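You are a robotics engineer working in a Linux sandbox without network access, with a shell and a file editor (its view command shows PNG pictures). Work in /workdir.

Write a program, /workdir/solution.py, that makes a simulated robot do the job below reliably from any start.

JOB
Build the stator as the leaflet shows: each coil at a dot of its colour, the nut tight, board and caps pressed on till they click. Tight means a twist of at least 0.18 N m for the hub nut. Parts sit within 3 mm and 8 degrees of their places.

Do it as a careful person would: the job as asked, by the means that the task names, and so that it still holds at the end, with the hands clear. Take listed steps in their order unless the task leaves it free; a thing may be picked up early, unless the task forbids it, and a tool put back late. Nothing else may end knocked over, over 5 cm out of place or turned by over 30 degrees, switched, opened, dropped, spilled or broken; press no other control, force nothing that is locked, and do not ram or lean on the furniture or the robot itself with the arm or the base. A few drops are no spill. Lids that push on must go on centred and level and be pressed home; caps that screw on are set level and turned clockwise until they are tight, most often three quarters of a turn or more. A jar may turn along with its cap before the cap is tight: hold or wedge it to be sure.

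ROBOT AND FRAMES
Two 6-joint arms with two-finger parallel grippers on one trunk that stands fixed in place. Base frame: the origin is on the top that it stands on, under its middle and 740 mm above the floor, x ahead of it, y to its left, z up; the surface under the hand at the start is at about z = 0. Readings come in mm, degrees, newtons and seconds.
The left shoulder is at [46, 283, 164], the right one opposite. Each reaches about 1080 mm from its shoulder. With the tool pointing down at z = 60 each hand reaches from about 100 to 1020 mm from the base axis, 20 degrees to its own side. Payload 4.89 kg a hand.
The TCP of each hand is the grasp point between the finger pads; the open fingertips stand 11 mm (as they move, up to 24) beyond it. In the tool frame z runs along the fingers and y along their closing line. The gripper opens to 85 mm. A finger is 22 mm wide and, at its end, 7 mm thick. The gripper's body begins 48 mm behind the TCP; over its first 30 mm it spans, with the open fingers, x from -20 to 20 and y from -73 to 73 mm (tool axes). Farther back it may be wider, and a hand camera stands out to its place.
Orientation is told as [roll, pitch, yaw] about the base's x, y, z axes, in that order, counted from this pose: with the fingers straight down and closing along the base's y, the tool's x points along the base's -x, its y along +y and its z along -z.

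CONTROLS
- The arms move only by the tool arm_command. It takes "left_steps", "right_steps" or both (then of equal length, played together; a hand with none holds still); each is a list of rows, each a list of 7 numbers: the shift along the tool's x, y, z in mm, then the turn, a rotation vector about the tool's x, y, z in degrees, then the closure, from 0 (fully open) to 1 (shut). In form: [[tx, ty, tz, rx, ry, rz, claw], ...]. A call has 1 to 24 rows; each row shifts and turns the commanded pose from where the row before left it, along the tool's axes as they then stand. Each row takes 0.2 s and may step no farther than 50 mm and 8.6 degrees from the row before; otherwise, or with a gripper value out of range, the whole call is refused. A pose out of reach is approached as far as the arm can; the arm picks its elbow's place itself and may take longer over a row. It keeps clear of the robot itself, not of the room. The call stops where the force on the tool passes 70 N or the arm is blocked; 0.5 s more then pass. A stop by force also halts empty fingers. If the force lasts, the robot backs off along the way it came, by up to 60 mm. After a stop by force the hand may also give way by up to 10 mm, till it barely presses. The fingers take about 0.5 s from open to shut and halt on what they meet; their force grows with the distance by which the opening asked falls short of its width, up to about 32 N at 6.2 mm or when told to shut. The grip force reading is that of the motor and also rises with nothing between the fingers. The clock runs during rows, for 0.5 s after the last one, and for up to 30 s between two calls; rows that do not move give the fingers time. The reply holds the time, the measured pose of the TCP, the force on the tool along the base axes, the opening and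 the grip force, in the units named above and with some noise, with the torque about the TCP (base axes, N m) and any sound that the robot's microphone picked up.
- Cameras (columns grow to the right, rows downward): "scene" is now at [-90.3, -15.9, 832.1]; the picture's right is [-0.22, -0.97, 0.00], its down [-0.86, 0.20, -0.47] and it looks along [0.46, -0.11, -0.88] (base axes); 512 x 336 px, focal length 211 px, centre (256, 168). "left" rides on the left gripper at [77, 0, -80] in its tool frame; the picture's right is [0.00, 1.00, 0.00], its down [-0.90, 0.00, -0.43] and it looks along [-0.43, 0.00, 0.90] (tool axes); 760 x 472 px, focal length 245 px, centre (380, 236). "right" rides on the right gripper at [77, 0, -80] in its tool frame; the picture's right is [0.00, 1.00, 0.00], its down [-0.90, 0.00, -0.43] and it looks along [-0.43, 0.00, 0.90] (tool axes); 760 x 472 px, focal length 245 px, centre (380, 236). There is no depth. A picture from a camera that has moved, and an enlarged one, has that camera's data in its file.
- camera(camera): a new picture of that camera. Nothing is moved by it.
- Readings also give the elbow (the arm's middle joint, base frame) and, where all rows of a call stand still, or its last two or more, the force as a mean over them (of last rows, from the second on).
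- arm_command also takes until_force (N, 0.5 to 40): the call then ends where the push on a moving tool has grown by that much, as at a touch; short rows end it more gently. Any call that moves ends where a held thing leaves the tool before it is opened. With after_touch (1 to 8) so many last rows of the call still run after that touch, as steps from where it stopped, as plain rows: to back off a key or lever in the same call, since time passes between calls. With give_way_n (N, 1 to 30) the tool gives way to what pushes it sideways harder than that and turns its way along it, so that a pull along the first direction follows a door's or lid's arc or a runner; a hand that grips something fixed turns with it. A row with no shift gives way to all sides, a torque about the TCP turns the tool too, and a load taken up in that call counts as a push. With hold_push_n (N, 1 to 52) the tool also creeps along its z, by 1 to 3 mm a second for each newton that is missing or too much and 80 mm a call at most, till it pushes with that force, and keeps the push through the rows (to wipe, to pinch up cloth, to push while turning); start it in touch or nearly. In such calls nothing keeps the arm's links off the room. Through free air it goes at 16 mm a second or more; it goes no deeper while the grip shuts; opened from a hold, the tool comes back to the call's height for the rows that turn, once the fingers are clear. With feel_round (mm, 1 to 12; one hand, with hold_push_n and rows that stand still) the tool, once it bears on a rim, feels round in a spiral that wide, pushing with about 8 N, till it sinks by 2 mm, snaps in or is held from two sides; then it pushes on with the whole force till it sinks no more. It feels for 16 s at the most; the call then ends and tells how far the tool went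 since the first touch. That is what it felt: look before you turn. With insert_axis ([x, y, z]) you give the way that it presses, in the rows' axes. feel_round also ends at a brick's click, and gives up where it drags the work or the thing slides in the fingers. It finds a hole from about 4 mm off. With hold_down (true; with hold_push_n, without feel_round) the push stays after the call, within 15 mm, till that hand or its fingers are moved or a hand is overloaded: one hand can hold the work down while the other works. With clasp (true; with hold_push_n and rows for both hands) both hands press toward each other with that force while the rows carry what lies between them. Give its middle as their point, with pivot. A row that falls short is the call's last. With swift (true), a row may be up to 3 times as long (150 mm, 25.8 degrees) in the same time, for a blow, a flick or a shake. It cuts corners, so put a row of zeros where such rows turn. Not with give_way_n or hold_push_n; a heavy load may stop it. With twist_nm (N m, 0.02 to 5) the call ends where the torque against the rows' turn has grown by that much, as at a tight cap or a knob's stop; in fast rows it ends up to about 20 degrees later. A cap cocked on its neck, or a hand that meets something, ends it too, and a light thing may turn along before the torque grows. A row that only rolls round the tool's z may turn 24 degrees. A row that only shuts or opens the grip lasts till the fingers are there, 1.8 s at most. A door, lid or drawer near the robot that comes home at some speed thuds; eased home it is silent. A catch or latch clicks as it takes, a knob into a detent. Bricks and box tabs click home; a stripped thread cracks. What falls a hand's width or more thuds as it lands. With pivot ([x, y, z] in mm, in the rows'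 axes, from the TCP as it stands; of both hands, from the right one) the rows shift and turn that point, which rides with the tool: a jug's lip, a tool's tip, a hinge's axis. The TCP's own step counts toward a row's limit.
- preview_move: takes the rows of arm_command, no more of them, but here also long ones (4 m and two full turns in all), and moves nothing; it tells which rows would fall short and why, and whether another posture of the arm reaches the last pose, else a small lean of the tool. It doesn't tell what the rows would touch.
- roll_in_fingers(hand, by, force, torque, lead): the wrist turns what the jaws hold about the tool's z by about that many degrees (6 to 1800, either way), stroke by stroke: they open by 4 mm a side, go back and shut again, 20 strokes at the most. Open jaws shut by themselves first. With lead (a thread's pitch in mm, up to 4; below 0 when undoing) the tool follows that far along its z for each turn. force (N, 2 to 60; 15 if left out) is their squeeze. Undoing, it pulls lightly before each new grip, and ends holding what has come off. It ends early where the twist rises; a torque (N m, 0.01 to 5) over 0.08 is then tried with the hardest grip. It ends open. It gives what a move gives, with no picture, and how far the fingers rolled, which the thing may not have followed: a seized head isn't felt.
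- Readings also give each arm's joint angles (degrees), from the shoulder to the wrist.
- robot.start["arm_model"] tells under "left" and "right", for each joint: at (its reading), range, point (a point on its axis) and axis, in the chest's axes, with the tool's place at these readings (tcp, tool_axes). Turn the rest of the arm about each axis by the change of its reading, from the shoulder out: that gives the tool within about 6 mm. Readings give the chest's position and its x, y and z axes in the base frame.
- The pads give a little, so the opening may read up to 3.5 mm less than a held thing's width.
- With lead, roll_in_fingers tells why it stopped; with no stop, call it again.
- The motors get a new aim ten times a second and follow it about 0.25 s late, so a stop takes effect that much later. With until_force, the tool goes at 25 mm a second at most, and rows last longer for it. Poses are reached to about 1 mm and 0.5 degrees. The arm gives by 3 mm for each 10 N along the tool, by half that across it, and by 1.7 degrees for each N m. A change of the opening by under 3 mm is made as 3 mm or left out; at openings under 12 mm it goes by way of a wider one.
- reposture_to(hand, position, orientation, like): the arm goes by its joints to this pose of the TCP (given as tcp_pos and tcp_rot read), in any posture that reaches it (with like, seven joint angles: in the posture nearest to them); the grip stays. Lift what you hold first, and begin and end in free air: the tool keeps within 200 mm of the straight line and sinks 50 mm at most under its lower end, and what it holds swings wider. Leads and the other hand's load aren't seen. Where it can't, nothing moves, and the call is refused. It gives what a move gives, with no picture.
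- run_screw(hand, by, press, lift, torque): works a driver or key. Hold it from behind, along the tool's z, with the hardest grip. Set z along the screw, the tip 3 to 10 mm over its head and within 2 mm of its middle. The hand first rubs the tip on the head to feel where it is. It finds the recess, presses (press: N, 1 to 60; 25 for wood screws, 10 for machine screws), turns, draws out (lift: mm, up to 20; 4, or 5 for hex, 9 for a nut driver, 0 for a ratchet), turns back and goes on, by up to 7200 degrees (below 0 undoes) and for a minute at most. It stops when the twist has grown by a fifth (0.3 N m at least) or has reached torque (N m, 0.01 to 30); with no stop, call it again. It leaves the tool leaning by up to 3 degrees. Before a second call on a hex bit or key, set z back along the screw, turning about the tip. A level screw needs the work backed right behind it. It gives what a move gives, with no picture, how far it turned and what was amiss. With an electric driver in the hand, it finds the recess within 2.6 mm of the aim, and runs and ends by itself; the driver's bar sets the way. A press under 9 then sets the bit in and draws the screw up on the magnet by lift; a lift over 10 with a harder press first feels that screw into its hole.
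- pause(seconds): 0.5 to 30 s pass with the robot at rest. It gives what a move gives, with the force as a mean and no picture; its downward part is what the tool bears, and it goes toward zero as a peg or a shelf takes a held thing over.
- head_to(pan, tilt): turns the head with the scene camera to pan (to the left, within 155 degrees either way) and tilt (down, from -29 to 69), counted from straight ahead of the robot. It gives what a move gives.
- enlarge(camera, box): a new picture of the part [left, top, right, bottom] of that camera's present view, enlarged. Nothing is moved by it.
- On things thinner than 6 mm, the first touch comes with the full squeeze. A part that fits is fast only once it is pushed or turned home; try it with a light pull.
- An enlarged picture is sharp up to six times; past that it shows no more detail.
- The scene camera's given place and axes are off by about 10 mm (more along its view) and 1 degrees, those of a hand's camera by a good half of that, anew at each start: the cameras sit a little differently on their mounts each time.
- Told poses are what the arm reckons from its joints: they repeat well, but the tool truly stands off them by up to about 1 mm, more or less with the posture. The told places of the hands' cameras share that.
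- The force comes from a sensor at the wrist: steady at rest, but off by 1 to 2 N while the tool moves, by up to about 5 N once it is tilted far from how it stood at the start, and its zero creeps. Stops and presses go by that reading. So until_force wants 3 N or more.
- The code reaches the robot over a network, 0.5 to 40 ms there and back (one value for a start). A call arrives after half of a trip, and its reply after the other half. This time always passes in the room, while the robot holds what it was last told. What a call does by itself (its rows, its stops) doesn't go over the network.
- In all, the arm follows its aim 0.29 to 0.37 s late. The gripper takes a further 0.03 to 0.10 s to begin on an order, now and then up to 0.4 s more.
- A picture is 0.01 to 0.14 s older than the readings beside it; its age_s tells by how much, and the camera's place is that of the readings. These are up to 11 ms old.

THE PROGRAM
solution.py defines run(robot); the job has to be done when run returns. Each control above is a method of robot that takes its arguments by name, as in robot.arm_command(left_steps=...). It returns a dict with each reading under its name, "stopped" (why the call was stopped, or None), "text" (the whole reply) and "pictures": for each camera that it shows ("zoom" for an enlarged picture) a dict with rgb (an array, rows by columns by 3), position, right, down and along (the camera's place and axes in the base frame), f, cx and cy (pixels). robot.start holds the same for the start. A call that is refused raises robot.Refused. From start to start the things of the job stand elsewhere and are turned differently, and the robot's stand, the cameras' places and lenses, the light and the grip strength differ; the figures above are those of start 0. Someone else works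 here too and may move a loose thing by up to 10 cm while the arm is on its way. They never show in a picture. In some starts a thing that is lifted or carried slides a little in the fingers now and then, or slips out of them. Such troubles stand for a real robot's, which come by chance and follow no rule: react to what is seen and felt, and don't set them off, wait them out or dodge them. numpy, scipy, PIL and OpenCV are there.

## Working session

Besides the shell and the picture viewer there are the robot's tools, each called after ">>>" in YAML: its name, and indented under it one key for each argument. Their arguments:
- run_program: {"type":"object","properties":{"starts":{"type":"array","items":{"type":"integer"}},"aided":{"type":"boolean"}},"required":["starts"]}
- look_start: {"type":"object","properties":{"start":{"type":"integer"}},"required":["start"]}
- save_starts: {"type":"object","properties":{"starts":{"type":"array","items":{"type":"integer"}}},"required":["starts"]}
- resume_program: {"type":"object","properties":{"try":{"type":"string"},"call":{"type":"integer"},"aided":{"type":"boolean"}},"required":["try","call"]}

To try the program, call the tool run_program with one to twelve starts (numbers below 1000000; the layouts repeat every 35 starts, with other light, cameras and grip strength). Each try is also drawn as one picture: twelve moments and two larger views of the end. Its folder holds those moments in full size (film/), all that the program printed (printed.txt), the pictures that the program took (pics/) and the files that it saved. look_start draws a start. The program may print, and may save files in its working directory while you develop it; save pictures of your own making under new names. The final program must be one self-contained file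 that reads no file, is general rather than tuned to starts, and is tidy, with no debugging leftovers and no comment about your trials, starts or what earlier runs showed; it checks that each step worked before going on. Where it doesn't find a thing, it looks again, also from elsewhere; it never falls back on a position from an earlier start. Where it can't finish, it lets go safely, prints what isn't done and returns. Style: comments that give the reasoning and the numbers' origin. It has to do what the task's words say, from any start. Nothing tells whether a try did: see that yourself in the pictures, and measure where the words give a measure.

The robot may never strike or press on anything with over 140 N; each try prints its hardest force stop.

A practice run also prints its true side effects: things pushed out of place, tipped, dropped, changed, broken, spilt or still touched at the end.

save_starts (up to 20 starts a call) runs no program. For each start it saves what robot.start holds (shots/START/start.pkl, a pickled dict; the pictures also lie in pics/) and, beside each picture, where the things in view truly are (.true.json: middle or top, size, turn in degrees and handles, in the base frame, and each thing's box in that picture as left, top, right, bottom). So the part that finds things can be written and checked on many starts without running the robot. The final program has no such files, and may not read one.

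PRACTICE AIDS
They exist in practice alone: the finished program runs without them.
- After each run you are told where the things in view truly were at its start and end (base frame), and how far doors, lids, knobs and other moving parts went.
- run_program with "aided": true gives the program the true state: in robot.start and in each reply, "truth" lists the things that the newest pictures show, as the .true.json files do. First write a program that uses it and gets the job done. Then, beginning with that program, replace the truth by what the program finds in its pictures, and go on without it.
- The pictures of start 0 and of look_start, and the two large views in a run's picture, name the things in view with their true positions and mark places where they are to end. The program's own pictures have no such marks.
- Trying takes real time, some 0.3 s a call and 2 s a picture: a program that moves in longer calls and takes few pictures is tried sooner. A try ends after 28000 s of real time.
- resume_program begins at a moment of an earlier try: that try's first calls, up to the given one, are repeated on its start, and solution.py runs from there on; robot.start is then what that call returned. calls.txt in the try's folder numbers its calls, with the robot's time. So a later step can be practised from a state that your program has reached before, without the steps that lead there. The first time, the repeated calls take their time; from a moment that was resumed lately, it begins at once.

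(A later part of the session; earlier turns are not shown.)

```bash
cd /workdir; cat src/10_head.py src/25_kinds.py; cat x_dev.py show.sh
```

```text
"""Builds the segmented stator of the leaflet.

Order of work, as on the leaflet: four yellow, four green and four blue coils, the terminal plate,
the spacer, the nut, the hall board and the three caps.

Every part goes through the same loop: find it, look at it again from just above, grip it, see how
it sits in the fingers, line it up with its seat in the same picture, push it home by feel, let go
and check it by eye. A part that lies on its side, or that no hand can take with the grip it needs
for assembly, is first stood upright on a free spot of the bench.

Units are mm, degrees, newtons and seconds. Poses are 4 x 4 matrices, in the base frame unless
said otherwise. The sizes of the parts were triangulated from close pictures of them.
"""
import copy
import functools
import itertools
from dataclasses import dataclass, replace

import cv2
import numpy as np
from scipy import ndimage
from scipy.optimize import least_squares
from scipy.sparse import csgraph
from scipy.spatial import ConvexHull
from scipy.spatial.transform import Rotation

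X, Y, Z = np.eye(3)


class Trouble(Exception):
    """A step did not work. The message says what was seen or felt."""


class Lost(Trouble):
    """A part is not where it was thought to be; place tells where to look for it."""

    def __init__(self, message, place):
        super().__init__(message)
        self.place = place


# ---------------------------------------------------------------------------------------------
# Poses
# ---------------------------------------------------------------------------------------------

def make_pose(axes, place=(0, 0, 0)):
    pose = np.eye(4)
    pose[:3, :3] = axes
    pose[:3, 3] = place
    return pose


def shift(place):
    return make_pose(np.eye(3), place)


def turn(vector):
    """The turn by a rotation vector in degrees."""
    return make_pose(Rotation.from_rotvec(vector, degrees=True).as_matrix())


def nudge(six):
    """A shift (first three numbers) and a turn (last three) as one pose."""
    return shift(six[:3]) @ turn(six[3:])


def inverse(pose):
    return make_pose(pose[:3, :3].T, -pose[:3, :3].T @ pose[:3, 3])


def apply(pose, points):
    return np.asarray(points, float) @ pose[:3, :3].T + pose[:3, 3]


def difference(start, end):
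    """The six numbers that nudge start onto end, in start's own axes."""
    step = inverse(start) @ end
    return np.r_[step[:3, 3], Rotation.from_matrix(step[:3, :3]).as_rotvec(degrees=True)]


def apart(start, end):
    """The distance and the angle between two poses."""
    six = difference(start, end)
    return np.linalg.norm(six[:3]), np.linalg.norm(six[3:])


def unit(vectors):
    return vectors / (np.linalg.norm(vectors, axis=-1, keepdims=True) + 1e-12)


def polar(radius, angle, z=0.0):
    return np.array([radius * np.cos(np.radians(angle)), radius * np.sin(np.radians(angle)), z])


def heading(vector):
    return np.degrees(np.arctan2(vector[1], vector[0]))


DOWN = make_pose(np.diag([-1.0, 1.0, -1.0]))    # the tool at roll = pitch = yaw = 0


# ---------------------------------------------------------------------------------------------
# The kinds of parts: how they look, lie, are gripped and go in
# ---------------------------------------------------------------------------------------------

def spins(step, extent=360):
    return [turn(Z * angle) for angle in range(0, extent, step)]


SQUARE = np.array(list(itertools.product((-1, 1), (-1, 1), [0])))
FACE = np.array(list(itertools.product(np.linspace(-1, 1, 9), [0], np.linspace(-1, 1, 9))))


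@dataclass(eq=False)
class Grip:
    """A way to pinch a part. The frame's origin lies between the two faces, its y runs across
    them, and its z is up when the part is put down again."""
    frame: np.ndarray
    width: float
    face: tuple                         # half the size of a face, along the frame's x and z
    bite: float                         # how far below the origin the fingertips may go
    assembles: bool = True              # whether the part can be put in its seat with this grip
    skew: float = 0.0                   # the hand comes turned by this; the pads then turn the part
    risk: float = 0.0                   # added to its cost, so that an unsure grip is a last resort

    @property
    def gape(self):
        return self.width + 13          # wide enough to go round a part that is 6 mm off

    @property
    def release(self):
        return self.width + 8           # the gripper ignores much smaller changes

    def tool(self, lean, aside, up, floor):
        """The tool's pose in the part's frame when it leans so far about the closing line and
        takes the part so far off centre. The fingertips keep above a floor, given by its upward
        direction and its level in the part's frame."""
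        axes = self.frame @ turn(Y * lean) @ DOWN
        limits = [(up, floor), (self.frame[:3, 2], self.frame[:3, 2] @ self.frame[:3, 3] - self.bite)]
        tips = apply(axes, SQUARE * [11, self.gape / 2 + 7, 0] + aside * X)
        depth = min(((tips @ way).min() - level) / -(axes[:3, 2] @ way) for way, level in limits)
        return axes @ shift([aside, 0, depth - fingertip(self.width)])


def grips(symmetries, frame, *sizes, **more):
    """The same grip under each of a part's symmetries, and with the hand either way round."""
    return [Grip(symmetry @ frame @ flip, *sizes, **more) for symmetry in symmetries for flip in spins(180)]


def askew(square):
    """The same grips with the hand a little off square, for a part in a tight corner."""
    return [replace(grip, assembles=False, skew=skew, risk=2) for grip in square for skew in (-12, 12)]


@dataclass(eq=False)
class Kind:
    name: str
    shape: Shape
    marks: dict             # the colours that tell it, each with the least area (mm2) ever in sight
    downs: list             # the directions that may point down when it rests, the upright one first
    grips: list
    likenesses: list        # turns after which it looks and fits the same

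    def gap(self, pose, other):
        """The distance and the angle between two poses of the part, its symmetries left aside."""
        return min((apart(pose @ likeness, other) for likeness in self.likenesses), key=lambda gap: gap[1])

    def grips_by_rest(self):
        """For each way to rest, the grips from which the part is put down that way."""
        downs = unit(np.array(self.downs, float))
        ways = [((self.likenesses @ grip.frame)[:, :3, 2] @ -downs.T).max(0).argmax() for grip in self.grips]
        return [[grip for grip, way in zip(self.grips, ways) if way == number] for number in range(len(downs))]

    def standing(self, axes):
        """Its pose with these axes on a floor at the origin."""
        return make_pose(axes[:3, :3], -Z * (self.shape.corners @ axes[2, :3]).min())

    def rests(self):
        """For each way to rest, its different poses on a floor at the origin, 10 degrees apart."""
        ways = []
        for down in unit(np.array(self.downs, float)):
            axis = np.cross(down, -Z)
            angle = np.degrees(np.arctan2(np.linalg.norm(axis), -down[2]))
            rest = self.standing(turn(unit(axis + 1e-9 * Y) * angle))
            poses = [rest]
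            for spin in spins(10)[1:]:
                if self.gap(spin @ rest, rest)[1] < 8:
                    break
                poses.append(spin @ rest)
            ways.append(poses)
        return ways


AS_IS = [np.eye(4)]
ENDS = [np.eye(4), turn(X * 180)]       # either end up
COLOURS = ["yellow", "green", "blue"]


def either_end(turns):
    return [spin @ end for spin in turns for end in ENDS]


def by_the_ends(length, diameter):
    """Grips for a round part that lies on its side: along its axis or, where it lies aslant to a
    wall, from one rim to the other. Its chamfers take about 0.7 mm off that width."""
    radius = diameter / 2
    ways = grips(spins(90), turn(X * 90), length, (0.7 * radius, 0.7 * radius), 0.8 * radius, assembles=False)
    for angle, side in itertools.product((16, 32, 48, 64), (1, -1)):
        width, offset, _ = apply(turn(Z * -angle), [length, diameter, 0])
        ways += grips(spins(90), turn(X * 90) @ turn(Z * side * angle), width - 0.7, (abs(offset) / 2, 1),
                      0.8 * radius, assembles=False, risk=3)
    return ways


# A coil is taken by the end of its two flanges. The fingertips stay 2.5 mm above the dovetail,
# whose end is level with the top of the hub once the coil is home. One that has fallen over is
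# taken by the edges of the shoe or of the inner flange, by its two ends, or from shoe to dovetail.
COIL_GRIPS = (grips(ENDS, shift([2.05, 0, 19]) @ turn(Z * 90), 22.1, (11, 4.5), 4.5)
              + grips(ENDS, shift(X * 14), 36.2, (1, 12), 12, assembles=False)
              + grips(ENDS, shift(X * -8), 24.6, (1, 16), 7, assembles=False)
              + grips([shift(X * 2) @ turn(Z * angle) for angle in (15.7, 164.3, 90, -90)], turn(X * 90),
                      47.8, (10, 10), 10, assembles=False)
              + grips(ENDS, turn(X * 90) @ turn(Z * 90), 35.6, (10, 5), 5, assembles=False))
COILS = {colour: Kind(f"{colour} coil", coil_shape(colour), {colour: 60, "copper": 60},
                      [-Z, (-0.27, 0.96, 0), X, -X, (-0.8, 0, -0.6)], COIL_GRIPS, ENDS)
         for colour in COLOURS}

# On its stud a cap is held by its upper half, so that the fingers stay above the coils. One that
# stands on its head is first laid on its side.
CAP_GRIPS = (grips(spins(15, 180), shift(Z * 5), 13, (0, 4), 4.5)
             + grips(either_end(spins(15, 180)), np.eye(4), 13, (0, 9), 9, assembles=False)
             + grips(spins(30), turn(Y * 90), 13, (9, 0), 5, assembles=False) + by_the_ends(21, 13))
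CAPS = {colour: Kind(f"{colour} cap", cap_shape(colour), {colour: 60}, [-Z, X, Z], CAP_GRIPS, spins(15))
        for colour in COLOURS}

TERMINAL_PLATE = Kind("terminal plate", PLATE, {"dark": 3000, "yellow": 60, "green": 40, "blue": 60}, [-Z],
                      grips(spins(15, 180), shift(Z * 9.5), 28, (0, 4), 4.5), AS_IS)
BRASS_SPACER = Kind("spacer", SPACER, {"brass": 50}, [-Z, X],
                    grips(either_end(spins(15, 180)), np.eye(4), 23, (0, 5), 4) + by_the_ends(12, 23),
                    either_end(spins(15)))
NUT_GRIPS = grips(either_end(spins(60, 180)), np.eye(4), 22, (6, 4.5), 3.5)
NUT_GRIPS += (askew(NUT_GRIPS) + by_the_ends(11, 25.4)
              + grips(either_end(spins(60, 180)), turn(Z * 30), 25.4, (0, 4.5), 3.5, assembles=False))
HUB_NUT = Kind("nut", NUT, {"pale": 70}, [-Z, Y], NUT_GRIPS, either_end(spins(60)))

# The board is taken by its connector, above the sensors; by its ends only to turn it over.
BOARD_GRIPS = (grips(AS_IS, shift([2, 0, 11]), 20, (5, 3), 3.5)
               + grips(AS_IS, shift([2, 0, 11]) @ turn(Z * 90), 12, (9, 3), 3, assembles=False))
BOARD_GRIPS += askew(BOARD_GRIPS) + grips(AS_IS, turn(Y * 90), 54, (1, 10), 8, assembles=False)
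HALL_BOARD = Kind("hall board", BOARD, {"pale": 50, "dark": 30}, [-Z, (0.99, 0, 0.16), (-0.92, 0, 0.39), Z],
                  BOARD_GRIPS, AS_IS)

BY_SIZE = [[TERMINAL_PLATE], list(COILS.values()), [HALL_BOARD, HUB_NUT, BRASS_SPACER, *CAPS.values()]]


@dataclass(eq=False)
class Part:
    kind: Kind
    pose: np.ndarray

    @property
    def thing(self):
        return self.kind.shape, self.pose

    @property
    def corners(self):
        return apply(self.pose, self.kind.shape.corners)

    def overlaps(self, other):
        return apart(self.pose, other.pose)[0] < 0.5 * (self.kind.shape.radius + other.kind.shape.radius)


@dataclass(eq=False)
class Hold:
    """A part in the fingers; pose is in the tool's frame."""
    kind: Kind
    grip: Grip
    pose: np.ndarray

    @property
    def cover(self):
        """The share of the two faces that the pads cover; none if something wider lies between them."""
        def between_pads(points):
            return points[(np.abs(points[:, 0]) < 11) & (points[:, 2] < fingertip(self.grip.width))]

        if (np.abs(between_pads(apply(self.pose, self.kind.shape.points[::3]))[:, 1]) > self.grip.width / 2 + 0.7).any():
            return 0.0
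        face = apply(self.pose @ self.grip.frame, FACE * [self.grip.face[0], 0, self.grip.face[1]])
        return len(between_pads(face)) / len(face)


@dataclass(eq=False)
class Seat:
    """Where a part is to end, on the hub or on the plate."""
    name: str
    kind: Kind
    place: np.ndarray
    on_plate: bool = False
    catch: float = 0.0                  # how far above its seat it is stopped by its snap or thread


SEATS = [Seat(f"{colour} coil at dot {number + 1}", COILS[colour], turn(Z * 30 * number) @ shift([62, 0, 61]))
         for colour in COLOURS for number in range(12) if DOTS[number] == colour]
SEATS += [Seat("terminal plate", TERMINAL_PLATE, shift(Z * 73)),
          Seat("spacer", BRASS_SPACER, shift(Z * 20), on_plate=True),
          Seat("nut", HUB_NUT, shift(Z * 31.5), on_plate=True, catch=12),
          Seat("hall board", HALL_BOARD, shift([-31, 0, 3]), on_plate=True, catch=2)]
SEATS += [Seat(f"{colour} cap", CAPS[colour], shift(STUDS[colour] + Z * 13.5), on_plate=True, catch=4)
          for colour in reversed(COLOURS)]




# ---- development harness ----
import pickle,time,os
np.set_printoptions(suppress=True,precision=2,linewidth=200)
try: exec(open('/workdir/x_opts.py').read())
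except FileNotFoundError: pass
ALLK={k.name:k for g in BY_SIZE for k in g}
class Counted:
    def __init__(s,r,n): s._r=r;s.n=n;s.start=r.start;s.Refused=r.Refused;s.clock=0;s.truth=None
    def __getattr__(s,name):
        f=getattr(s._r,name)
        def g(**k):
            s.n+=1;r=f(**k);s.clock=r.get('clock',s.clock)
            if r.get('truth'): s.truth=r['truth']
            st=r.get('stopped')
            if (st and 'as much as was asked' not in st and 'torque asked' not in st) or (r.get('heard') and 'snap' not in str(r.get('heard'))): _note(f'   [{s.n}] {name} stopped={st} heard={r.get("heard")}')
            if name=='arm_command' and 'short' in r['text']: _note(f'   [{s.n}] TEXT',[l[:250] for l in r['text'].splitlines() if 'short' in l])
            return r
        return g
G={}
import builtins
def _note(*a):
    with open('log.txt','a') as o: builtins.print(*a,file=o)
def print(*a):
    _note('!!',*a);G['np']=G.get('np',0)+1
    if G['np']<3 or str(a[0]).startswith(('FAILED','Stopped','Not done','The stator')): builtins.print(f'[{G["r"].n}]',*a)
class Abort(Exception): pass
def _overlay(v,shape,T,size=300):
    im=np.clip(v.rgb[:,:,::-1],0,255).astype(np.uint8).copy()
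    ch=visible_edges(v,shape,T);u=v.pixels(apply(T,shape.points[ch]))
    c=v.pixels(apply(T,shape.corners));lo=c.min(0);hi=c.max(0);m=(lo+hi)/2;h=(hi-lo).max()*.62;k=size/2/h
    out=cv2.warpAffine(im,np.array([[k,0,size/2-k*m[0]],[0,k,size/2-k*m[1]]]),(size,size),flags=cv2.INTER_AREA)
    for p in (u-m)*k+size/2: cv2.circle(out,(int(p[0]*16),int(p[1]*16)),10,(255,0,255),-1,cv2.LINE_AA,4)
    return out
def log(*a,picture=None,fatal=False):
    r=G['r'];f=lambda x:f'{x:.2f}' if isinstance(x,float) else str(x)
    _note(f'[{r.n} {r.clock:.0f}s {time.time()-G["t"]:.0f}r]',*map(f,a))
    if picture:
        os.makedirs('fits',exist_ok=True);o=_overlay(*picture);t=f'{r.n} {a[0]} {a[1]} {a[2] if a[0]=="look" else ""}'
        cv2.putText(o,t,(4,14),0,.45,(0,0,0),3);cv2.putText(o,t,(4,14),0,.45,(255,255,255),1);cv2.imwrite(f'fits/{r.n:04d}_{a[0]}.png',o)
        v=picture[0];pickle.dump(dict(rgb=v.rgb.astype(np.float16),told=v.told,camera=v.camera,focal=v.focal,centre=v.centre,level=v.bench_level,unmasked=v.unmasked,pose=picture[2],what=a[:2],
            arms=[(x.pose,x.opening,x.hold and (x.hold.kind.name,x.hold.kind.grips.index(x.hold.grip),x.hold.pose)) for x in G['b'].arms],state=_state(G['b'],False)),open(f'fits/{r.n:04d}_{a[0]}.pkl','wb')) if globals().get('KEEP') else None
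    if fatal and globals().get('STOP_ON_TROUBLE'): raise Abort()
def _state(b,full=True):
    d=dict(n=G['r'].n,hub=b.hub,leaflet=b.leaflet,trays=b.trays,spots=b.spots,loose=[(p.kind.name,p.pose) for p in b.loose],seated=[(SEATS.index(s),p.pose) for s,p in b.seated.items()])
    if full: d.update(ground=cv2.imencode('.png',b.ground.astype(np.uint16))[1],arms=[{k:v for k,v in a.__dict__.items() if k not in('robot','hold')} for a in b.arms])
    return d
def _restore(b,d):
    b.hub,b.leaflet,b.trays,b.spots=d['hub'],d['leaflet'],d['trays'],d['spots']
    b.ground=cv2.imdecode(d['ground'],-1).astype(np.int16);b.fixtures=[(MAST_FOOT,np.eye(4)),(HUB,b.hub),(LEAFLET,b.leaflet)]
    b.loose=[Part(ALLK[n],T) for n,T in d['loose']];b.seated={SEATS[i]:Part(SEATS[i].kind,T) for i,T in d['seated']}
_Builder=Builder;_run=run
class Builder(_Builder):
    def __init__(s,robot):
        G['b']=s
        if G['d']:
            Arm.__init__=lambda a,robot,name:a.__dict__.update(G['d']['arms'][name=='right'],robot=robot,hold=None)
        super().__init__(robot)
        if G['d']:
            _restore(s,G['d'])
            for a in s.arms:
                if np.linalg.norm(a.pose[:3,3]-robot.start[a.name+'_tcp_pos'])>3: print('replay diverged');raise Abort()
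    def set_up(s):
        if not G['d']: super().set_up()
    def search(s,*a):
        if not G['d'] or G.get('begun'): super().search(*a)
    def fill(s,seat):
        G['begun']=True
        if seat in s.seated or SEATS.index(seat) in globals().get('SKIP',()): return
        i=SEATS.index(seat);os.makedirs('states',exist_ok=True);pickle.dump(_state(s),open(f'states/{i}.pkl','wb'))
        if i>=globals().get('UNTIL',99): raise Abort()
        log('=== seat',i,seat.name);super().fill(seat)
def run(robot):
    G['d']=pickle.load(open(RESUME,'rb')) if globals().get('RESUME') else None
    G['t']=time.time();G['r']=Counted(robot,G['d']['n'] if G['d'] else 0)
    try: _run(G['r'])
    except Abort: print('aborted')
    log('end')
    if globals().get('HIDE'): robot.head_to(pan=0,tilt=-29)
# ---- stress: let go of parts on the way (dev only) ----
if globals().get('DROP'):
    _follow=Arm.follow;_pick=Builder.pick;_fill=Builder.fill
    def pick(s,plan):
        _pick(s,plan);g=G.setdefault('dice',np.random.default_rng(int(abs(G['r'].start['left_tcp_pos'][0])*1000+G['b'].arms[0].gains[0]*1e5)+globals().get('SEED',0)))
        G['drop']=G.get('quota',0)>0 and g.uniform()<DROP
    def follow(a,poses,**o):
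        if G.get('drop') and a.hold and len(poses)>6 and not o:
            G['drop']=False;G['quota']-=1;k=int(G['dice'].integers(4,min(len(poses),22)));ps=poses[:k+2]
            rows=a.rows(ps);name=a.hold.kind.name;a.opening_asked=a.hold.grip.width+12
            for r in list(rows.values())[0][k:]: r[6]=1-a.opening_asked/85
            a.call('arm_command',**rows);a.aim=a.pose;a.hold=None;log('DROPPED',name,a.pose[:3,3].round())
            raise Lost(f"the {name} has left the fingers",a.pose[:3,3])
        return _follow(a,poses,**o)
    def fill(s,seat):
        G['quota']=1
        try: _fill(s,seat)
        except Trouble as e:
            print('FAILED',e);G['fails']=G.get('fails',0)+1
            if seat.kind is TERMINAL_PLATE or G['fails']>2 or any(a.hold for a in s.arms): raise
            s.seated[seat]=Part(seat.kind,s.base(seat)[1]@seat.place)
            if sum(p.kind is seat.kind for p in s.loose)>sum(x.kind is seat.kind and x not in s.seated for x in SEATS): s.loose.remove(s.parts_for(seat)[0])
    Arm.follow=follow;Builder.pick=pick;Builder.fill=fill
show () 
{ 
    awk -v a=$2 -v b=$3 '{ if (match($0,/^ *\[[0-9]+/)) {n=substr($0,RSTART,RLENGTH); gsub(/[^0-9]/,"",n); cur=n+0} if (cur>=a && cur<=b) print substr($0,1,200)}' runs/$1/log.txt
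}
```

```bash
cd /workdir; . show.sh; echo 75; show 032_start75 880 1040; echo 77; show 032_start77 840 990
```

```text
75
[880 2346s 2598r] base 0.99 [349.79 -39.92  -0.24] [-0.01 -0.41 -0.24  0.01 -0.02 -0.66]
[884 2360s 2617r] touch 0.26 [ 0.2 -0.8  0.5] 
[887 2364s 2621r] confirm 0.89 [-0.44 -0.36  0.15  0.02 -0.26 -0.09]
[887 2364s 2621r] === seat 13 spacer
[889 2368s 2625r] look spacer 0.88 [ 481.17 -127.94    5.99] [-0.28  0.59 -0.09  0.   -0.09  0.16] 0.88
[896 2381s 2633r] grip left 22.80 [ 0.36 -0.24 -1.19  0.09  0.12 -0.19] [0.1 0.5 1.4]
[898 2386s 2639r] hold 0.92 [-0.15 -0.19  0.34] [-0.02  0.13 -0.01]
[899 2386s 2640r] base 0.91 [350.36 -39.55  72.89] [-0.09 -0.01 -0.02 -0.02  0.02 -0.02]
[903 2397s 2653r] touch -0.12 [-0.1  0.7  1.2] 
[906 2402s 2657r] confirm 0.91 [-0.25 -0.73 -0.14  0.05 -0.36 -0.24]
[906 2402s 2657r] === seat 14 nut
[912 2426s 2675r] look nut 0.69 [ 451.12 -380.87    5.7 ] [-0.42  0.41  0.1  -0.02 -0.08 -2.19] 0.69
[919 2440s 2684r] grip right 22.10 [-0.22 -0.53 -0.6   0.3   0.09  0.4 ] [-0.2 -1.5 -0.8]
[922 2446s 2693r] hold 0.84 [ 0.05 -0.06  0.17] [-0.   -0.48 -0.04]
[923 2446s 2694r] base 0.90 [349.98 -40.22  73.01] [ 0.28  0.67  0.11 -0.04  0.17  0.12]
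[927 2455s 2706r] touch 8.92 [ 0.  -0.9 -0.9] 
[928 2520s 2818r] roll 3.02 None 1070.00 34.00
[929 2582s 2919r] roll -0.88 None 900.00 34.00
[930 2616s 2997r] roll -2.28 the twist at the wrist rose to the torque asked for 205.00 33.30
[933 2620s 3001r] confirm 0.90 [-0.85  0.17  0.4  -0.14 -0.04 39.85]
[933 2620s 3001r] === seat 15 hall board
[935 2625s 3006r] look hall board 0.77 [504.72  60.63  -0.03] [ 0.46 -0.5  -0.03  0.01 -0.09 -1.04] 0.77
[942 2638s 3015r] grip right 20.10 [0.37 0.07 0.29 0.29 0.05 0.09] [ 0.1 -0.7 -1.2]
[943 2643s 3021r] DROPPED hall board [379. -40. 161.]
!! the hall board has left the fingers
[943 2643s 3021r] trouble
[946 2648s 3025r] confirm 0.90 [ 0.05  1.68 -0.15  0.02  0.3  -0.94]
[949 2656s 3033r] look hall board 0.30 [380.52 -41.33  76.14] [ 0.69 -0.28 -1.46 -0.1   0.   -0.22] 0.30
!! the hall board is not at [383. -42.  82.]
[949 2656s 3033r] trouble
[952 2663s 3038r] confirm 0.91 [ 0.1   1.49 -0.13  0.11  0.19 -0.99]
[955 2671s 3045r] look hall board 0.24 [381.77 -41.32  76.07] [-0.61 -0.13 -1.55 -0.19  0.13  0.55] 0.24
!! the hall board is not at [383. -41.  82.]
[955 2671s 3045r] trouble
[958 2678s 3051r] confirm 0.90 [ 0.17  1.45 -0.28  0.03  0.28 -0.93]
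[965 2706s 3070r] look hall board 0.26 [382.06 -40.9   76.06] [-0.95 -0.51 -1.41 -0.11  0.02  0.56] 0.26
!! the hall board is not at [383. -41.  82.]
[965 2706s 3070r] trouble
[968 2712s 3075r] confirm 0.92 [-0.15  1.21 -0.33  0.02  0.41 -1.  ]
[971 2721s 3083r] look hall board 0.34 [381.63 -40.8   77.52] [-0.21 -0.35  0.1  -0.02 -0.05  0.03] 0.29
!! the hall board is not at [383. -41.  82.]
[971 2721s 3083r] trouble
[974 2727s 3088r] confirm 0.92 [-0.15  0.83 -0.25 -0.04  0.15 -1.02]
[976 2731s 3092r] look hall board 0.33 [380.75 -40.68  76.22] [ 0.67 -0.07 -1.28  0.02  0.16  0.05] 0.33
!! the hall board is not at [383. -41.  82.]
[976 2731s 3092r] trouble
[979 2737s 3097r] confirm 0.93 [ 0.08  0.67 -0.15 -0.05  0.16 -1.02]
[982 2745s 3104r] look hall board 0.29 [381.09 -40.97  77.65] [0.09 0.37 0.05 0.02 0.02 0.1 ] 0.24
!! the hall board is not at [383. -41.  82.]
[982 2745s 3104r] trouble
[985 2752s 3109r] confirm 0.92 [-0.1   1.23 -0.26 -0.    0.33 -1.03]
[992 2780s 3128r] look hall board 0.27 [380.8  -41.31  77.57] [ 0.56  0.17  0.07  0.01 -0.01  0.11] 0.24
!! the hall board is not at [383. -41.  82.]
[992 2780s 3128r] trouble
[995 2787s 3133r] confirm 0.91 [ 0.14  1.53 -0.2   0.02  0.29 -0.98]
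[998 2795s 3140r] look hall board 0.30 [380.43 -41.37  76.17] [ 0.7  -0.08 -1.39 -0.09  0.01 -0.06] 0.30
!! the hall board is not at [383. -42.  82.]
[998 2795s 3140r] trouble
[1001 2802s 3145r] confirm 0.92 [ 0.16  1.36 -0.26  0.06  0.18 -0.97]
[1003 2805s 3149r] look hall board 0.30 [380.48 -41.51  76.12] [ 0.61  0.23 -1.37 -0.13  0.11 -0.38] 0.30
!! the hall board is not at [383. -41.  82.]
[1003 2805s 3149r] trouble
[1006 2811s 3154r] confirm 0.91 [ 0.27  1.55  1.08  0.03  0.27 -0.96]
[1009 2820s 3161r] look hall board 0.27 [381.31 -41.62  76.16] [-0.33  0.13 -0.67 -0.09  0.    0.09] 0.27
!! the hall board is not at [383. -42.  81.]
[1009 2820s 3161r] trouble
[1012 2826s 3166r] confirm 0.92 [ 0.28  1.71 -0.18  0.03  0.29 -0.98]
[1019 2854s 3186r] look hall board 0.31 [381.17 -40.94  77.62] [-0.18 -0.71  0.04 -0.03 -0.01  0.03] 0.26
!! the hall board is not at [383. -42.  82.]
[1019 2854s 3186r] trouble
[1022 2860s 3191r] confirm 0.91 [-0.31  0.97  1.35 -0.05  0.36 -1.03]
[1025 2869s 3198r] look hall board 0.34 [380.88 -40.94  76.2 ] [ 0.71  0.05 -0.9   0.02 -0.06  0.12] 0.34
!! the hall board is not at [384. -41.  81.]
[1025 2869s 3198r] trouble
[1028 2875s 3204r] confirm 0.92 [-0.16  0.94 -0.35 -0.03  0.16 -1.02]
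[1030 2878s 3207r] look hall board 0.31 [380.78 -41.11  76.19] [ 0.64  0.25 -1.21 -0.02  0.15  0.05] 0.31
!! the hall board is not at [383. -41.  82.]
[1030 2878s 3207r] trouble
[1033 2885s 3213r] confirm 0.92 [-0.11  0.75  1.33 -0.04  0.26 -0.99]
[1036 2893s 3220r] look hall board 0.30 [381.36 -40.95  77.22] [ 0.02  0.26  0.14 -0.   -0.02  0.04] 0.24
!! the hall board is not at [383. -41.  81.]
[1036 2893s 3220r] trouble
!! FAILED the hall board could not be put in
[1036 2893s 3220r] === seat 16 blue cap
77
[844 2312s 2605r] trays [(array([ 240.78, -193.28]), np.float64(68.75338709534073)), (array([261.84, 308.7 ]), np.float64(82.05718296459374))] 318
[871 2389s 2673r] trays [(array([ 241.02, -193.04]), np.float64(68.65178412509746)), (array([262.07, 308.68]), np.float64(81.86507772146943))] 243
[899 2476s 2741r] trays [(array([ 241.2 , -192.81]), np.float64(68.67226997779349)), (array([262.13, 308.43]), np.float64(81.79280236606112))] 222
[923 2548s 2799r] trays [(array([ 240.91, -193.38]), np.float64(68.40654242771144)), (array([261.73, 308.63]), np.float64(82.0850236772758))] 305
[949 2624s 2850r] trays [(array([ 240.92, -193.53]), np.float64(68.94321646849512)), (array([262.13, 308.43]), np.float64(81.90561430289928))] 280
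[949 2624s 2855r] seen terminal plate [352.  62.  73.] [0. 0. 1.] 0.18
[953 2644s 2926r] examine terminal plate 0.26 [355.18  57.96  95.28] [ 0.18 -0.74 -0.65] [348.82  54.25  79.63]
[953 2644s 2926r] examine terminal plate 0.26 [355.18  57.96  95.28] [ 0.18 -0.74 -0.65] [348.82  54.25  79.63]
[985 2762s 3010r] trays [(array([ 241.1 , -193.35]), np.float64(68.45488430874609)), (array([262.02, 308.2 ]), np.float64(81.79352995374859))] 238
!! the terminal plate was not found
!! FAILED the terminal plate could not be put in
!! Stopped: the terminal plate could not be put in
!! Not done: terminal plate, spacer, nut, hall board, blue cap, green cap, yellow cap
[989 2786s 3028r] end
```

```bash
cd /workdir; . show.sh; show 032_start77 780 845; python fits.py 032_start75 '*' 940 965; cat src/37_parts.py
```

```text
[792 2154s 2423r] trays [(array([ 240.48, -193.1 ]), np.float64(68.48263084238236)), (array([262.13, 308.57]), np.float64(81.74371937577648))] 294
[792 2154s 2426r] seen terminal plate [482. 197.  -0.] [-0. -0.  1.] 0.75
[794 2166s 2434r] look terminal plate 0.81 [482.38 197.94   0.23] [ 0.09 -0.98  0.31  0.01 -0.02 -0.14] 0.81
[801 2179s 2444r] grip left 28.00 [-0.43 -0.17  0.83  0.03 -0.29 -0.21] [ 0.6  0.5 -0.1]
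[803 2183s 2451r] hold 0.90 [-0.18  0.21  0.23] [-0.11  0.27  0.23]
[804 2183s 2453r] base 0.94 [350.52  60.37  -0.26] [-0.63 -0.27 -0.26 -0.01 -0.02 -0.01]
   [806] arm_command stopped=stopped in row 1 (left hand): the held thing left the tool; the commanded pose is now the measured one heard=None
!! the terminal plate has left the fingers
[806 2189s 2458r] trouble
[809 2194s 2463r] confirm 0.16 [ 1.18 -1.38  0.23 -0.11  0.61 -0.94]
[811 2199s 2466r] confirm 0.11 [-2.03 -1.23  0.03  0.07 -0.55  1.82]
[813 2203s 2470r] seen terminal plate [351.  63. 112.] [ 0. -0.  1.] 0.26
[817 2211s 2535r] examine terminal plate 0.22 [366.13  47.51 106.89] [ 0.55 -0.76 -0.35] [342.41  62.47 118.61]
[817 2211s 2535r] examine terminal plate 0.22 [366.13  47.51 106.89] [ 0.55 -0.76 -0.35] [342.41  62.47 118.61]
[844 2312s 2605r] trays [(array([ 240.78, -193.28]), np.float64(68.75338709534073)), (array([261.84, 308.7 ]), np.float64(82.05718296459374))] 318
# ---------------------------------------------------------------------------------------------
# Finding loose parts
# ---------------------------------------------------------------------------------------------

SURE = 0.35             # parts in full view score 0.4 to 0.9 in a wide picture, and more in a close one


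def likely_places(places, maps, kind, any_way):
    """Where a flattened picture has a lone patch of the kind's colours and size. A part that may
    lie any way need not show all of its colours."""
    cell = places[1, 0, 0] - places[0, 0, 0]
    size = kind.shape.radius / cell
    window = (2 * int(size) + 1,) * 2
    marks = [cv2.boxFilter(maps[colour], -1, window, normalize=False) * cell ** 2 > least
             for colour, least in kind.marks.items()]
    enough = np.any(marks, axis=0) if any_way else np.all(marks, axis=0)
    coloured = np.minimum(sum(maps[colour] for colour in kind.marks), 1)
    patch = (cv2.GaussianBlur(coloured, (0, 0), 0.5 * size)
             - 1.5 * cv2.GaussianBlur(coloured, (0, 0), 1.5 * size))
    return places[enough & (patch > 0.03) & (patch == cv2.dilate(patch, np.ones(window, np.uint8)))]


def distinct(kind, fits, angle, count):
    """The best few of the (score, pose) fits, no two of them turned alike."""
    chosen = []
    for score, pose in ranked(fits):
        if len(chosen) < count and all(kind.gap(pose, other)[1] > angle for _, other in chosen):
            chosen.append((score, pose))
    return chosen


def recognise(view, kind, place, floor, ways, reach):
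    """The best fit of a part that rests, in one of the given ways, on a floor of that height and
    is seen within reach of a place. Gives a score from 0 to 1 and the pose."""
    guesses = []
    for poses in ways:
        height = apply(poses[0], kind.shape.corners)[:, 2].max()
        under = view.on_level(view.pixels(place), floor + height / 2) * [1, 1, 0] + floor * Z
        guesses += [shift(under) @ pose for pose in poses]
    found = ranked(match_colours(view, kind.shape, list(kind.marks), guesses, reach))
    # Colours alone count for a little, so that a part that leans on something is not passed over.
    fits, enough = [(0.4 * found[0][0], found[0][1])], max(0.7 * found[0][0], 0.2)
    for overlap, pose in distinct(kind, [fit for fit in found if fit[0] > enough], 40, 4):
        pose, share = fit_edges([view], kind.shape, pose, [2, 2, 0.3, 0.3, 0.3, 6])
        fits.append((overlap * share, pose))
    return ranked(fits)[0]


def crossing(eyes, points):
    """The point nearest to the lines from each eye through its point."""
    squash = [np.eye(3) - np.outer(way, way) for way in unit(np.subtract(points, eyes))]
    return np.linalg.solve(sum(squash), sum(each @ eye for each, eye in zip(squash, eyes)))


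def recognise_freely(views, kind, place):
    """The best fit of a part that is near a place, at any height and turned any way, in two
    pictures from different sides. Gives a score from 0 to 1 and the pose."""
    def match(turns, place, reach):
        guesses = [make_pose(axes[:3, :3], place) for axes in turns]
        fits = []
        for both in zip(*(match_colours(view, kind.shape, list(kind.marks), guesses, reach) for view in views)):
            origins = [pose[:3, 3] for _, pose in both]
            middle = crossing([view.eye for view in views], origins)
            miss = np.linalg.norm(np.cross(middle - origins[0], unit(origins[0] - views[0].eye)))
            fits.append((np.sqrt(both[0][0] * both[1][0]) / (1 + (miss / 4) ** 2), make_pose(both[0][1][:3, :3], middle)))
        return ranked(fits)

    # 2400 random turns leave gaps of about 15 degrees; a symmetric part needs fewer.
    dice = np.random.default_rng(0)
    turns = Rotation.from_quat(dice.normal(size=(2400 // len(kind.likenesses) + 50, 4))).as_matrix()
    place = match(turns[:60], place, 35)[0][1][:3, 3]
    rough = distinct(kind, match(turns, place, 8)[:100], 25, 12)
    fits = []
    for _, pose in rough:
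        nearby = [pose] + [turn(angles) @ pose for angles in dice.normal(0, 7, (20, 3))]
        overlap, pose = match(nearby, pose[:3, 3], 3)[0]
        pose, _ = fit_edges(views, kind.shape, pose, [3, 3, 3, 8, 8, 8], widest=2.5)
        pose, share = fit_edges(views, kind.shape, pose, [2, 2, 2, 4, 4, 4])
        fits.append((share * max(overlap, match([pose], pose[:3, 3], 1)[0][0]) ** 0.5, pose))
    return ranked(fits)[0]


def spot_parts(view, kinds, terrain, any_way):
    """(rank of size, score, part) for all in a picture that looks like one of the kinds. Larger
    kinds go first, as their details look like small parts. Unless any_way, only caps are
    expected to lie on their side."""
    sightings = []
    for rank, group in enumerate(BY_SIZE):
        places, maps, _ = view.flatten(view.on_level(view.centre, 0), 400, 2)
        for kind in (kind for kind in group if kind in kinds):
            ways = kind.rests if any_way or kind in CAPS.values() else kind.rests[:1]
            for place in likely_places(places, maps, kind, any_way):
                floor = terrain.floor_seen(view.eye, place)
                if floor < UNKNOWN:             # what lies behind the rail belongs to other stations
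                    score, pose = recognise(view, kind, place, floor, ways, 0.35 * kind.shape.radius + 3)
                    score *= view.shows(apply(pose, kind.shape.points)).mean()
                    if score > 0.15:
                        sightings.append((rank, score, Part(kind, pose)))
        view = view.without([part.thing for _, score, part in sightings if score > SURE])
    return sightings


def see_hold(view, hold, tool):
    """How a part now sits in the fingers, and the share of its edges that confirm this. The pads
    fix it sideways; but it may have slid toward the fingertips and swung about the closing line."""
    pivot = shift(apply(hold.pose, hold.grip.frame[:3, 3]))
    fits = []
    for slide, swing in itertools.product((0, -3, 3, 6, 9), (0, -8, 8, -16, 16, -26, 26)):
        guess = tool @ shift(Z * slide) @ pivot @ turn(Y * swing) @ inverse(pivot) @ hold.pose
        pose, share = fit_edges([view], hold.kind.shape, guess, [0.4, 0.3, 2, 0.4, 4, 1], axes=tool)
        fits.append((share - abs(slide) / 150 - abs(swing) / 400, inverse(tool) @ pose, share))
    return ranked(fits)[0][1:]

Traceback (most recent call last):
  File "/workdir/fits.py", line 5, in <module>
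    sheet([cv2.imread(f) for f in fs[-24:]],6 if len(fs)>4 else len(fs))
    ~~~~~^^^^^^^^^^^^^^^^^^^^^^^^^^^^^^^^^^^^^^^^^^^^^^^^^^^^^^^^^^^^^^^
  File "/workdir/dev.py", line 12, in sheet
    H=max(i.shape[0] for i in ims);W=max(i.shape[1] for i in ims);rows=(len(ims)+cols-1)//cols
ValueError: max() iterable argument is empty
```

View /workdir/v/a.png

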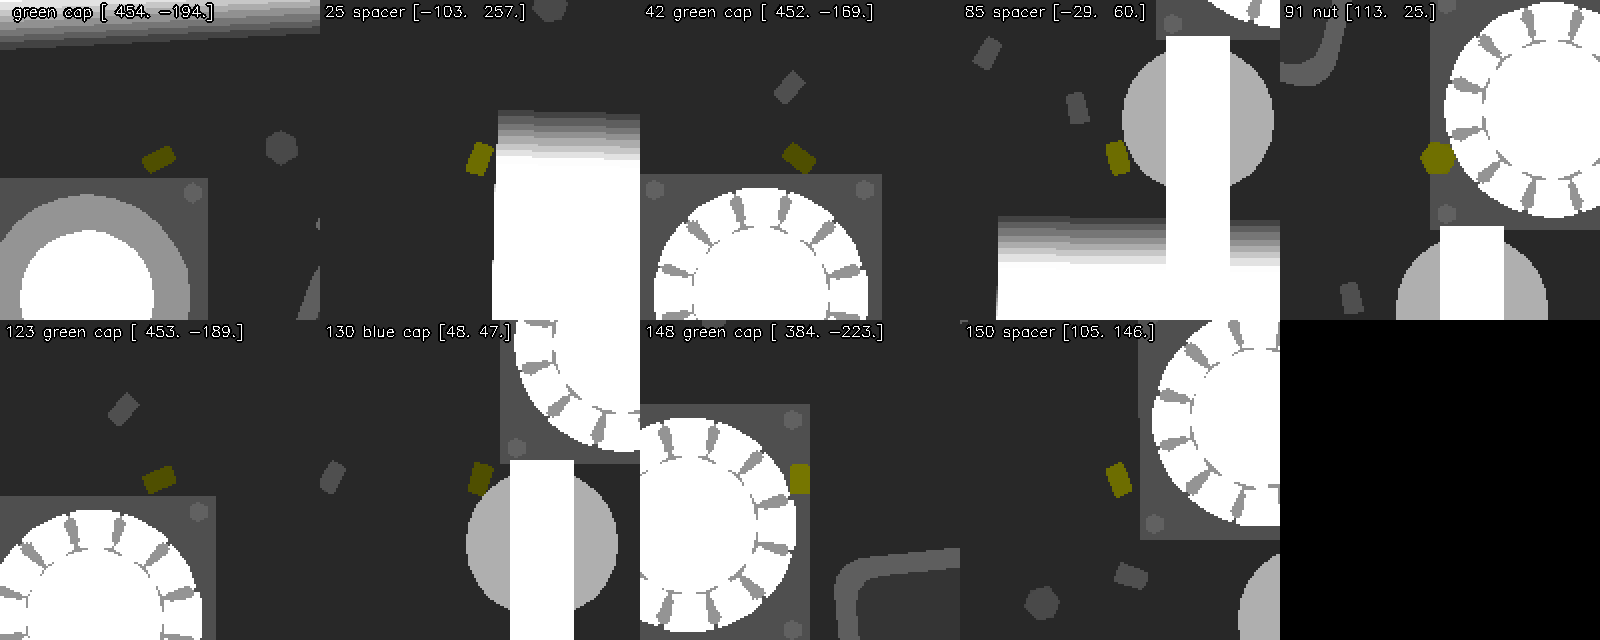

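```bash
cd /workdir; cat src/30_view.py
```

```text
# ---------------------------------------------------------------------------------------------
# Pictures
# ---------------------------------------------------------------------------------------------

# Colours are told apart by log(green / red) and log(green / blue), which shade does not change.
BENCH_TINT = np.array([0.47, 0.25])     # the bench mat, averaged over many lights and cameras


def tints(rgb):
    logs = np.log(rgb + 6.0)            # the 6 keeps grain in black areas from looking coloured
    return logs[..., 1] - logs[..., 0], logs[..., 1] - logs[..., 2]


def bench_pixels(rgb):
    over_red, over_blue = tints(rgb)
    return ((over_red > 0.25) & (over_red < 0.75) & (over_blue > 0.1) & (over_blue < 0.45)
            & (rgb[..., 1] > 60))


def white_balance(rgb):
    """The channel gains that give the bench, seen in a wide picture, its usual colour."""
    rgb = cv2.blur(rgb.astype(np.float32), (3, 3))
    mat = bench_pixels(rgb)
    if mat.mean() < 0.03:
        return np.ones(3, np.float32)
    red, blue = np.exp([np.median(tint[mat]) for tint in tints(rgb)] - BENCH_TINT)
    return np.array([red, 1, blue], np.float32)


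def colour_maps(rgb, bench_level):
    """For each colour, how surely (0 to 1) each pixel has it."""
    def above(values, limit, width=0.1):
        return np.clip((values - limit) / width + 0.5, 0, 1)

    a, b = tints(rgb)
    light = rgb[..., 1] / bench_level
    grey = 1 - above(np.hypot(a - 0.03, 1.3 * b), 0.25)
    yellowish = above(b, -2.5 * a, 0.2)
    green = above(b, 0.4, 0.08) * above(a, 0.22)
    # Metals shine: their highlights are nearly white, and brass mirrors the bench as dark green.
    return {"yellow": above(b, 0.55) * yellowish * (1 - above(a, 0.22)),
            "brass": np.maximum(above(b, 0.28) * above(a, -0.6) * (1 - above(a, 0.22)), green),
            "copper": above(b, 0.08 - 0.3 * a) * (1 - yellowish) * (1 - above(a, -0.12)),
            "green": green,
            "blue": (1 - above(b, -0.28)) * above(a, 0.05),
            "pale": grey * above(light, 0.7, 0.2),
            "dark": grey * (1 - above(light, 0.7, 0.2)),
            "bench": (above(a, 0.18) * (1 - above(a, 0.75)) * above(b, 0.08)
                      * (1 - above(b, 0.42, 0.08)))}


# The other surfaces that a colour's map answers to.
LOOKALIKES = {"yellow": ["brass"], "brass": ["yellow", "green", "copper"], "copper": [], "green": [], "blue": [],
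              "pale": ["steel", "iron", "hole"], "dark": ["steel", "iron", "hole"]}


def told_camera(picture):
    """The camera's pose as told: x to the picture's right, y down it, z along the view."""
    axes = np.column_stack([picture["right"], picture["down"], picture["along"]])
    return make_pose(Rotation.from_matrix(axes).as_matrix(), picture["position"])


class View:
    """A picture and the camera that took it, which is off its told pose by error. blockers lists
    the things, as (shape, pose), that may hide what is sought."""

    def __init__(self, picture, gains, error=np.eye(4), blockers=()):
        raw = picture["rgb"].astype(np.float32)
        self.rgb = cv2.GaussianBlur(raw, (0, 0), 0.7) * gains
        self.told = told_camera(picture)
        self.camera = self.told @ error
        self.blockers = list(blockers)
        self.unmasked = np.ones(np.floor_divide(raw.shape[:2], 4) + 1, bool)    # in blocks of 4 px
        self.explained = {}                     # for a colour, the blocks where known things show it
        self.focal = picture["f"]
        self.centre = np.array([picture["cx"], picture["cy"]]) - 0.5    # pixel 0 spans 0 to 1
        # Each picture has its own exposure; the bench is the measure of light and dark.
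        mat = bench_pixels(self.rgb)
        self.bench_level = np.median(self.rgb[mat, 1]) if mat.mean() > 0.05 else 150.0

    @property
    def eye(self):
        return self.camera[:3, 3]

    def pixels(self, points):
        local = apply(inverse(self.camera), points)
        return self.centre + self.focal * local[..., :2] / np.maximum(local[..., 2:], 1e-3)

    def on_level(self, pixels, z):
        """Where the rays through these pixels meet the level plane at height z."""
        flat = (np.asarray(pixels, float) - self.centre) / self.focal
        rays = np.concatenate([flat, np.ones_like(flat[..., :1])], -1) @ self.camera[:3, :3].T
        return self.eye + rays * (z - self.eye[2]) / rays[..., 2:]

    def shows(self, points):
        """Whether each point is in the picture and not behind a thing known to be in the way."""
        flat = points.reshape(-1, 3)
        pixels = self.pixels(flat)
        seen = ((pixels > 1) & (pixels < np.subtract(self.rgb.shape[1::-1], 2))).all(1)
        seen[seen] = self.unmasked[tuple((pixels[seen, ::-1] // 4).astype(int).T)]
        short = flat + 3 * unit(self.eye - flat)        # what a point lies on does not hide it
        for shape, pose in self.blockers:
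            seen[seen] = shape.cast(pose, self.eye, short[seen])[1] > 1
        return seen.reshape(points.shape[:-1])

    def behind(self, things):
        """The same picture with more things in the way."""
        view = copy.copy(self)
        view.blockers = self.blockers + list(things)
        return view

    def block_ends(self):
        """Where the ray through each block meets the bench."""
        return self.on_level(np.indices(self.unmasked.shape)[::-1].reshape(2, -1).T * 4 + 2, 0)

    def without(self, things=(), capsules=()):
        """The same picture with all left out that shows these things or (ends, radius) capsules."""
        ends = self.block_ends()
        rays = np.stack([ends * 0 + self.eye, ends], 1)
        hit = np.zeros(len(ends), bool)
        for shape, pose in things:
            hit |= shape.cast(pose, self.eye, ends)[0] >= 0
        for axis, radius in capsules:
            hit |= segment_gaps(rays, axis) < radius
        view = copy.copy(self)
        view.unmasked = self.unmasked & ~ndimage.binary_dilation(hit.reshape(self.unmasked.shape))
        return view

    def knowing(self, things):
        """The same picture, less the colours that these things account for. A part of another
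        colour that lies on them still shows."""
        ends = self.block_ends()
        shown, nearest = np.full(len(ends), ""), np.full(len(ends), np.inf)
        for shape, pose in things:
            piece, depth = shape.cast(pose, self.eye, ends)
            shown = np.where(depth < nearest, np.array(shape.colours)[piece], shown)
            nearest = np.minimum(depth, nearest)
        view, shown = copy.copy(self), shown.reshape(self.unmasked.shape)
        view.explained = {colour: cv2.dilate(np.isin(shown, [colour, *others]).astype(np.uint8), disc(1))
                          for colour, others in LOOKALIKES.items()}
        return view

    def colours_at(self, pixels):
        return cv2.remap(self.rgb, pixels.astype(np.float32), None, cv2.INTER_LINEAR,
                         borderMode=cv2.BORDER_REPLICATE)

    def flatten(self, middle, half, cell):
        """The picture redrawn on the level plane through a point, out to half from it: the cells'
        places, their colour maps, and which of them the picture shows."""
        steps = np.arange(-int(half / cell), int(half / cell) + 1) * cell
        places = middle + np.stack(np.meshgrid(steps, steps, [0], indexing="ij"), -1)[:, :, 0]
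        seen, pixels = self.shows(places), self.pixels(places).astype(np.float32)
        maps = colour_maps(self.colours_at(pixels), self.bench_level)
        for colour, blocks in self.explained.items():
            maps[colour] *= 1 - cv2.remap(blocks, pixels / 4 - 0.5, None, cv2.INTER_NEAREST)
        return places, {name: (sure * seen).astype(np.float32) for name, sure in maps.items()}, seen


def match_colours(view, shape, colours, guesses, reach):
    """Slides each guessed pose sideways, by up to reach, to where the shape's colours best cover
    those of the picture. Gives (overlap, pose) for each; the overlap is the shared area over the
    joint area, from 0 to 1."""
    middle = np.mean([apply(guess, shape.corners).mean(0) for guess in guesses], axis=0)
    cell = max(0.6, shape.radius / 35)
    halo = 2 * int(4 / cell) + 1                        # no such colour is expected 4 mm around
    inner = int((1.15 * shape.radius + 6) / cell)
    slide = int(np.ceil(reach / cell))
    places, maps, seen = view.flatten(middle, (inner + slide + 0.5) * cell, cell)
    window = places[slide:-slide, slide:-slide]
    seen = seen.astype(np.float32)
    coloured = np.minimum(sum(maps[colour] for colour in colours), 1)

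    def cover(image, mask):
        return cv2.matchTemplate(image, mask.astype(np.float32), cv2.TM_CCORR)

    found = []
    for guess in guesses:
        piece = shape.cast(guess, view.eye, window.reshape(-1, 3))[0].reshape(window.shape[:2])
        drawn = np.array(shape.colours + [""])[piece]
        expected = np.isin(drawn, colours)
        around = cv2.dilate((piece >= 0).astype(np.uint8), np.ones((halo, halo), np.uint8))
        shared = sum(cover(maps[colour], drawn == colour) for colour in colours)
        # What is hidden counts a little, so that a sliver at the picture's edge cannot win.
        joint = (cover(0.9 * seen + 0.1, expected) + cover(coloured, (around > 0) & (drawn != "hole"))
                 - shared)
        overlap = shared / (joint + 1)
        best = np.unravel_index(overlap.argmax(), overlap.shape)
        offset = np.r_[np.array(best) - slide, 0] * cell
        found.append((float(overlap[best]), shift(offset) @ guess))
    return found


def ranked(fits):
    """Entries that begin with a score, the best first."""
    return sorted(fits, key=lambda fit: -fit[0])


def visible_edges(view, shape, pose):
    """Which of the shape's edge points are outlines or sharp creases that the picture shows."""
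    sight = apply(inverse(pose), view.eye) - shape.points
    facing = np.einsum("nkj,nj->nk", shape.normals, sight) > 0
    sharp = (shape.normals[:, 0] * shape.normals[:, 1]).sum(1) < 0.5
    chosen = np.flatnonzero((facing[:, 0] != facing[:, 1]) | (facing.all(1) & sharp))
    points = apply(pose, shape.points[chosen])
    hidden = (1 - shape.cast(pose, view.eye, points)[1]) * np.linalg.norm(sight[chosen], axis=1)
    return chosen[(hidden < 0.25) & view.shows(points)]


def nearest_edges(view, shape, pose, chosen, reach):
    """Looks across each edge point, up to reach mm to either side, for the picture's edge.
    Gives the pixel found, the direction across, the pixels per mm and whether there was one."""
    points = apply(pose, shape.points[chosen])
    pixels = view.pixels(points)
    along = unit(view.pixels(points + 0.1 * shape.tangents[chosen] @ pose[:3, :3].T) - pixels)
    across = along[:, ::-1] * [1, -1]
    scale = np.median(view.focal / apply(inverse(view.camera), points)[:, 2])
    span = max(reach * scale, 2.0)
    steps = np.arange(-np.ceil(span) - 2, np.ceil(span) + 2.1, 0.5)
    lines = pixels[:, None] + steps[:, None] * across[:, None]
    # The root evens out light and shade; three lines side by side even out the grain.
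    profile = np.sqrt(sum(view.colours_at(lines + k * along[:, None]) for k in (-1.5, 0, 1.5)) / 3)
    slope = np.linalg.norm(profile[:, 4:] - profile[:, :-4], axis=2)
    left, here, right = slope[:, :-2], slope[:, 1:-1], slope[:, 2:]
    steps = steps[3:-3]
    merit = np.where((here >= left) & (here > right), here, 0) * np.exp(-(steps / span) ** 2)
    rows, best = np.arange(len(points)), merit.argmax(1)
    left, here, right = left[rows, best], here[rows, best], right[rows, best]
    offset = steps[best] + 0.25 * (right - left) / np.maximum(2 * here - left - right, 1e-6)
    found = (merit[rows, best] > 0) & (here > 0.45)     # grain alone stays under this
    return pixels + offset[:, None] * across, across, scale, found


def fit_edges(views, shape, pose, slack, axes=np.eye(4), widest=1.6):
    """Refines a pose till the shape's edges lie on those of the pictures, which are sought up to
    widest mm away. slack tells how far the pose may be off along and about the given axes (mm and
    degrees). Gives the pose and the share of the shape's edges that the pictures confirm."""
    centre = make_pose(axes[:3, :3], pose[:3, 3])
    local = inverse(centre) @ pose
    six, share = np.zeros(6), 0.0
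    for reach in np.r_[np.geomspace(widest, 0.45, 6), 0.45]:
        now = centre @ nudge(six) @ local
        slopes, misses, fits = [], [], []
        for view in views:
            chosen = visible_edges(view, shape, now)
            if len(chosen) < 12:
                continue
            edge, across, scale, found = nearest_edges(view, shape, now, chosen, reach)

            def miss(change):
                points = apply(centre @ nudge(six + change) @ local, shape.points[chosen])
                return ((view.pixels(points) - edge) * across).sum(1) / scale

            base = miss(np.zeros(6))
            slopes.append(np.array([(miss(step) - base) / 0.01 for step in np.eye(6) * 0.01]).T[found])
            misses.append(base[found])
            fits.append(found & (np.abs(base) < max(0.25, 1.0 / scale)))
        if not fits:
            return pose, 0.0
        slopes, misses, share = np.vstack(slopes), np.concatenate(misses), np.concatenate(fits).mean()
        change, stiff = np.zeros(6), np.diag(1 / np.square(slack))
        for _ in range(4):
            # Neighbouring points share their errors, so each counts as good to 0.5 mm only.
            weight = 1 / 0.5 ** 2 / (1 + ((misses + slopes @ change) / (0.35 * reach)) ** 2) ** 2
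            change = -np.linalg.solve(slopes.T * weight @ slopes + stiff,
                                      slopes.T * weight @ misses + stiff @ six)
        six += change
    return centre @ nudge(six) @ local, float(share)
```

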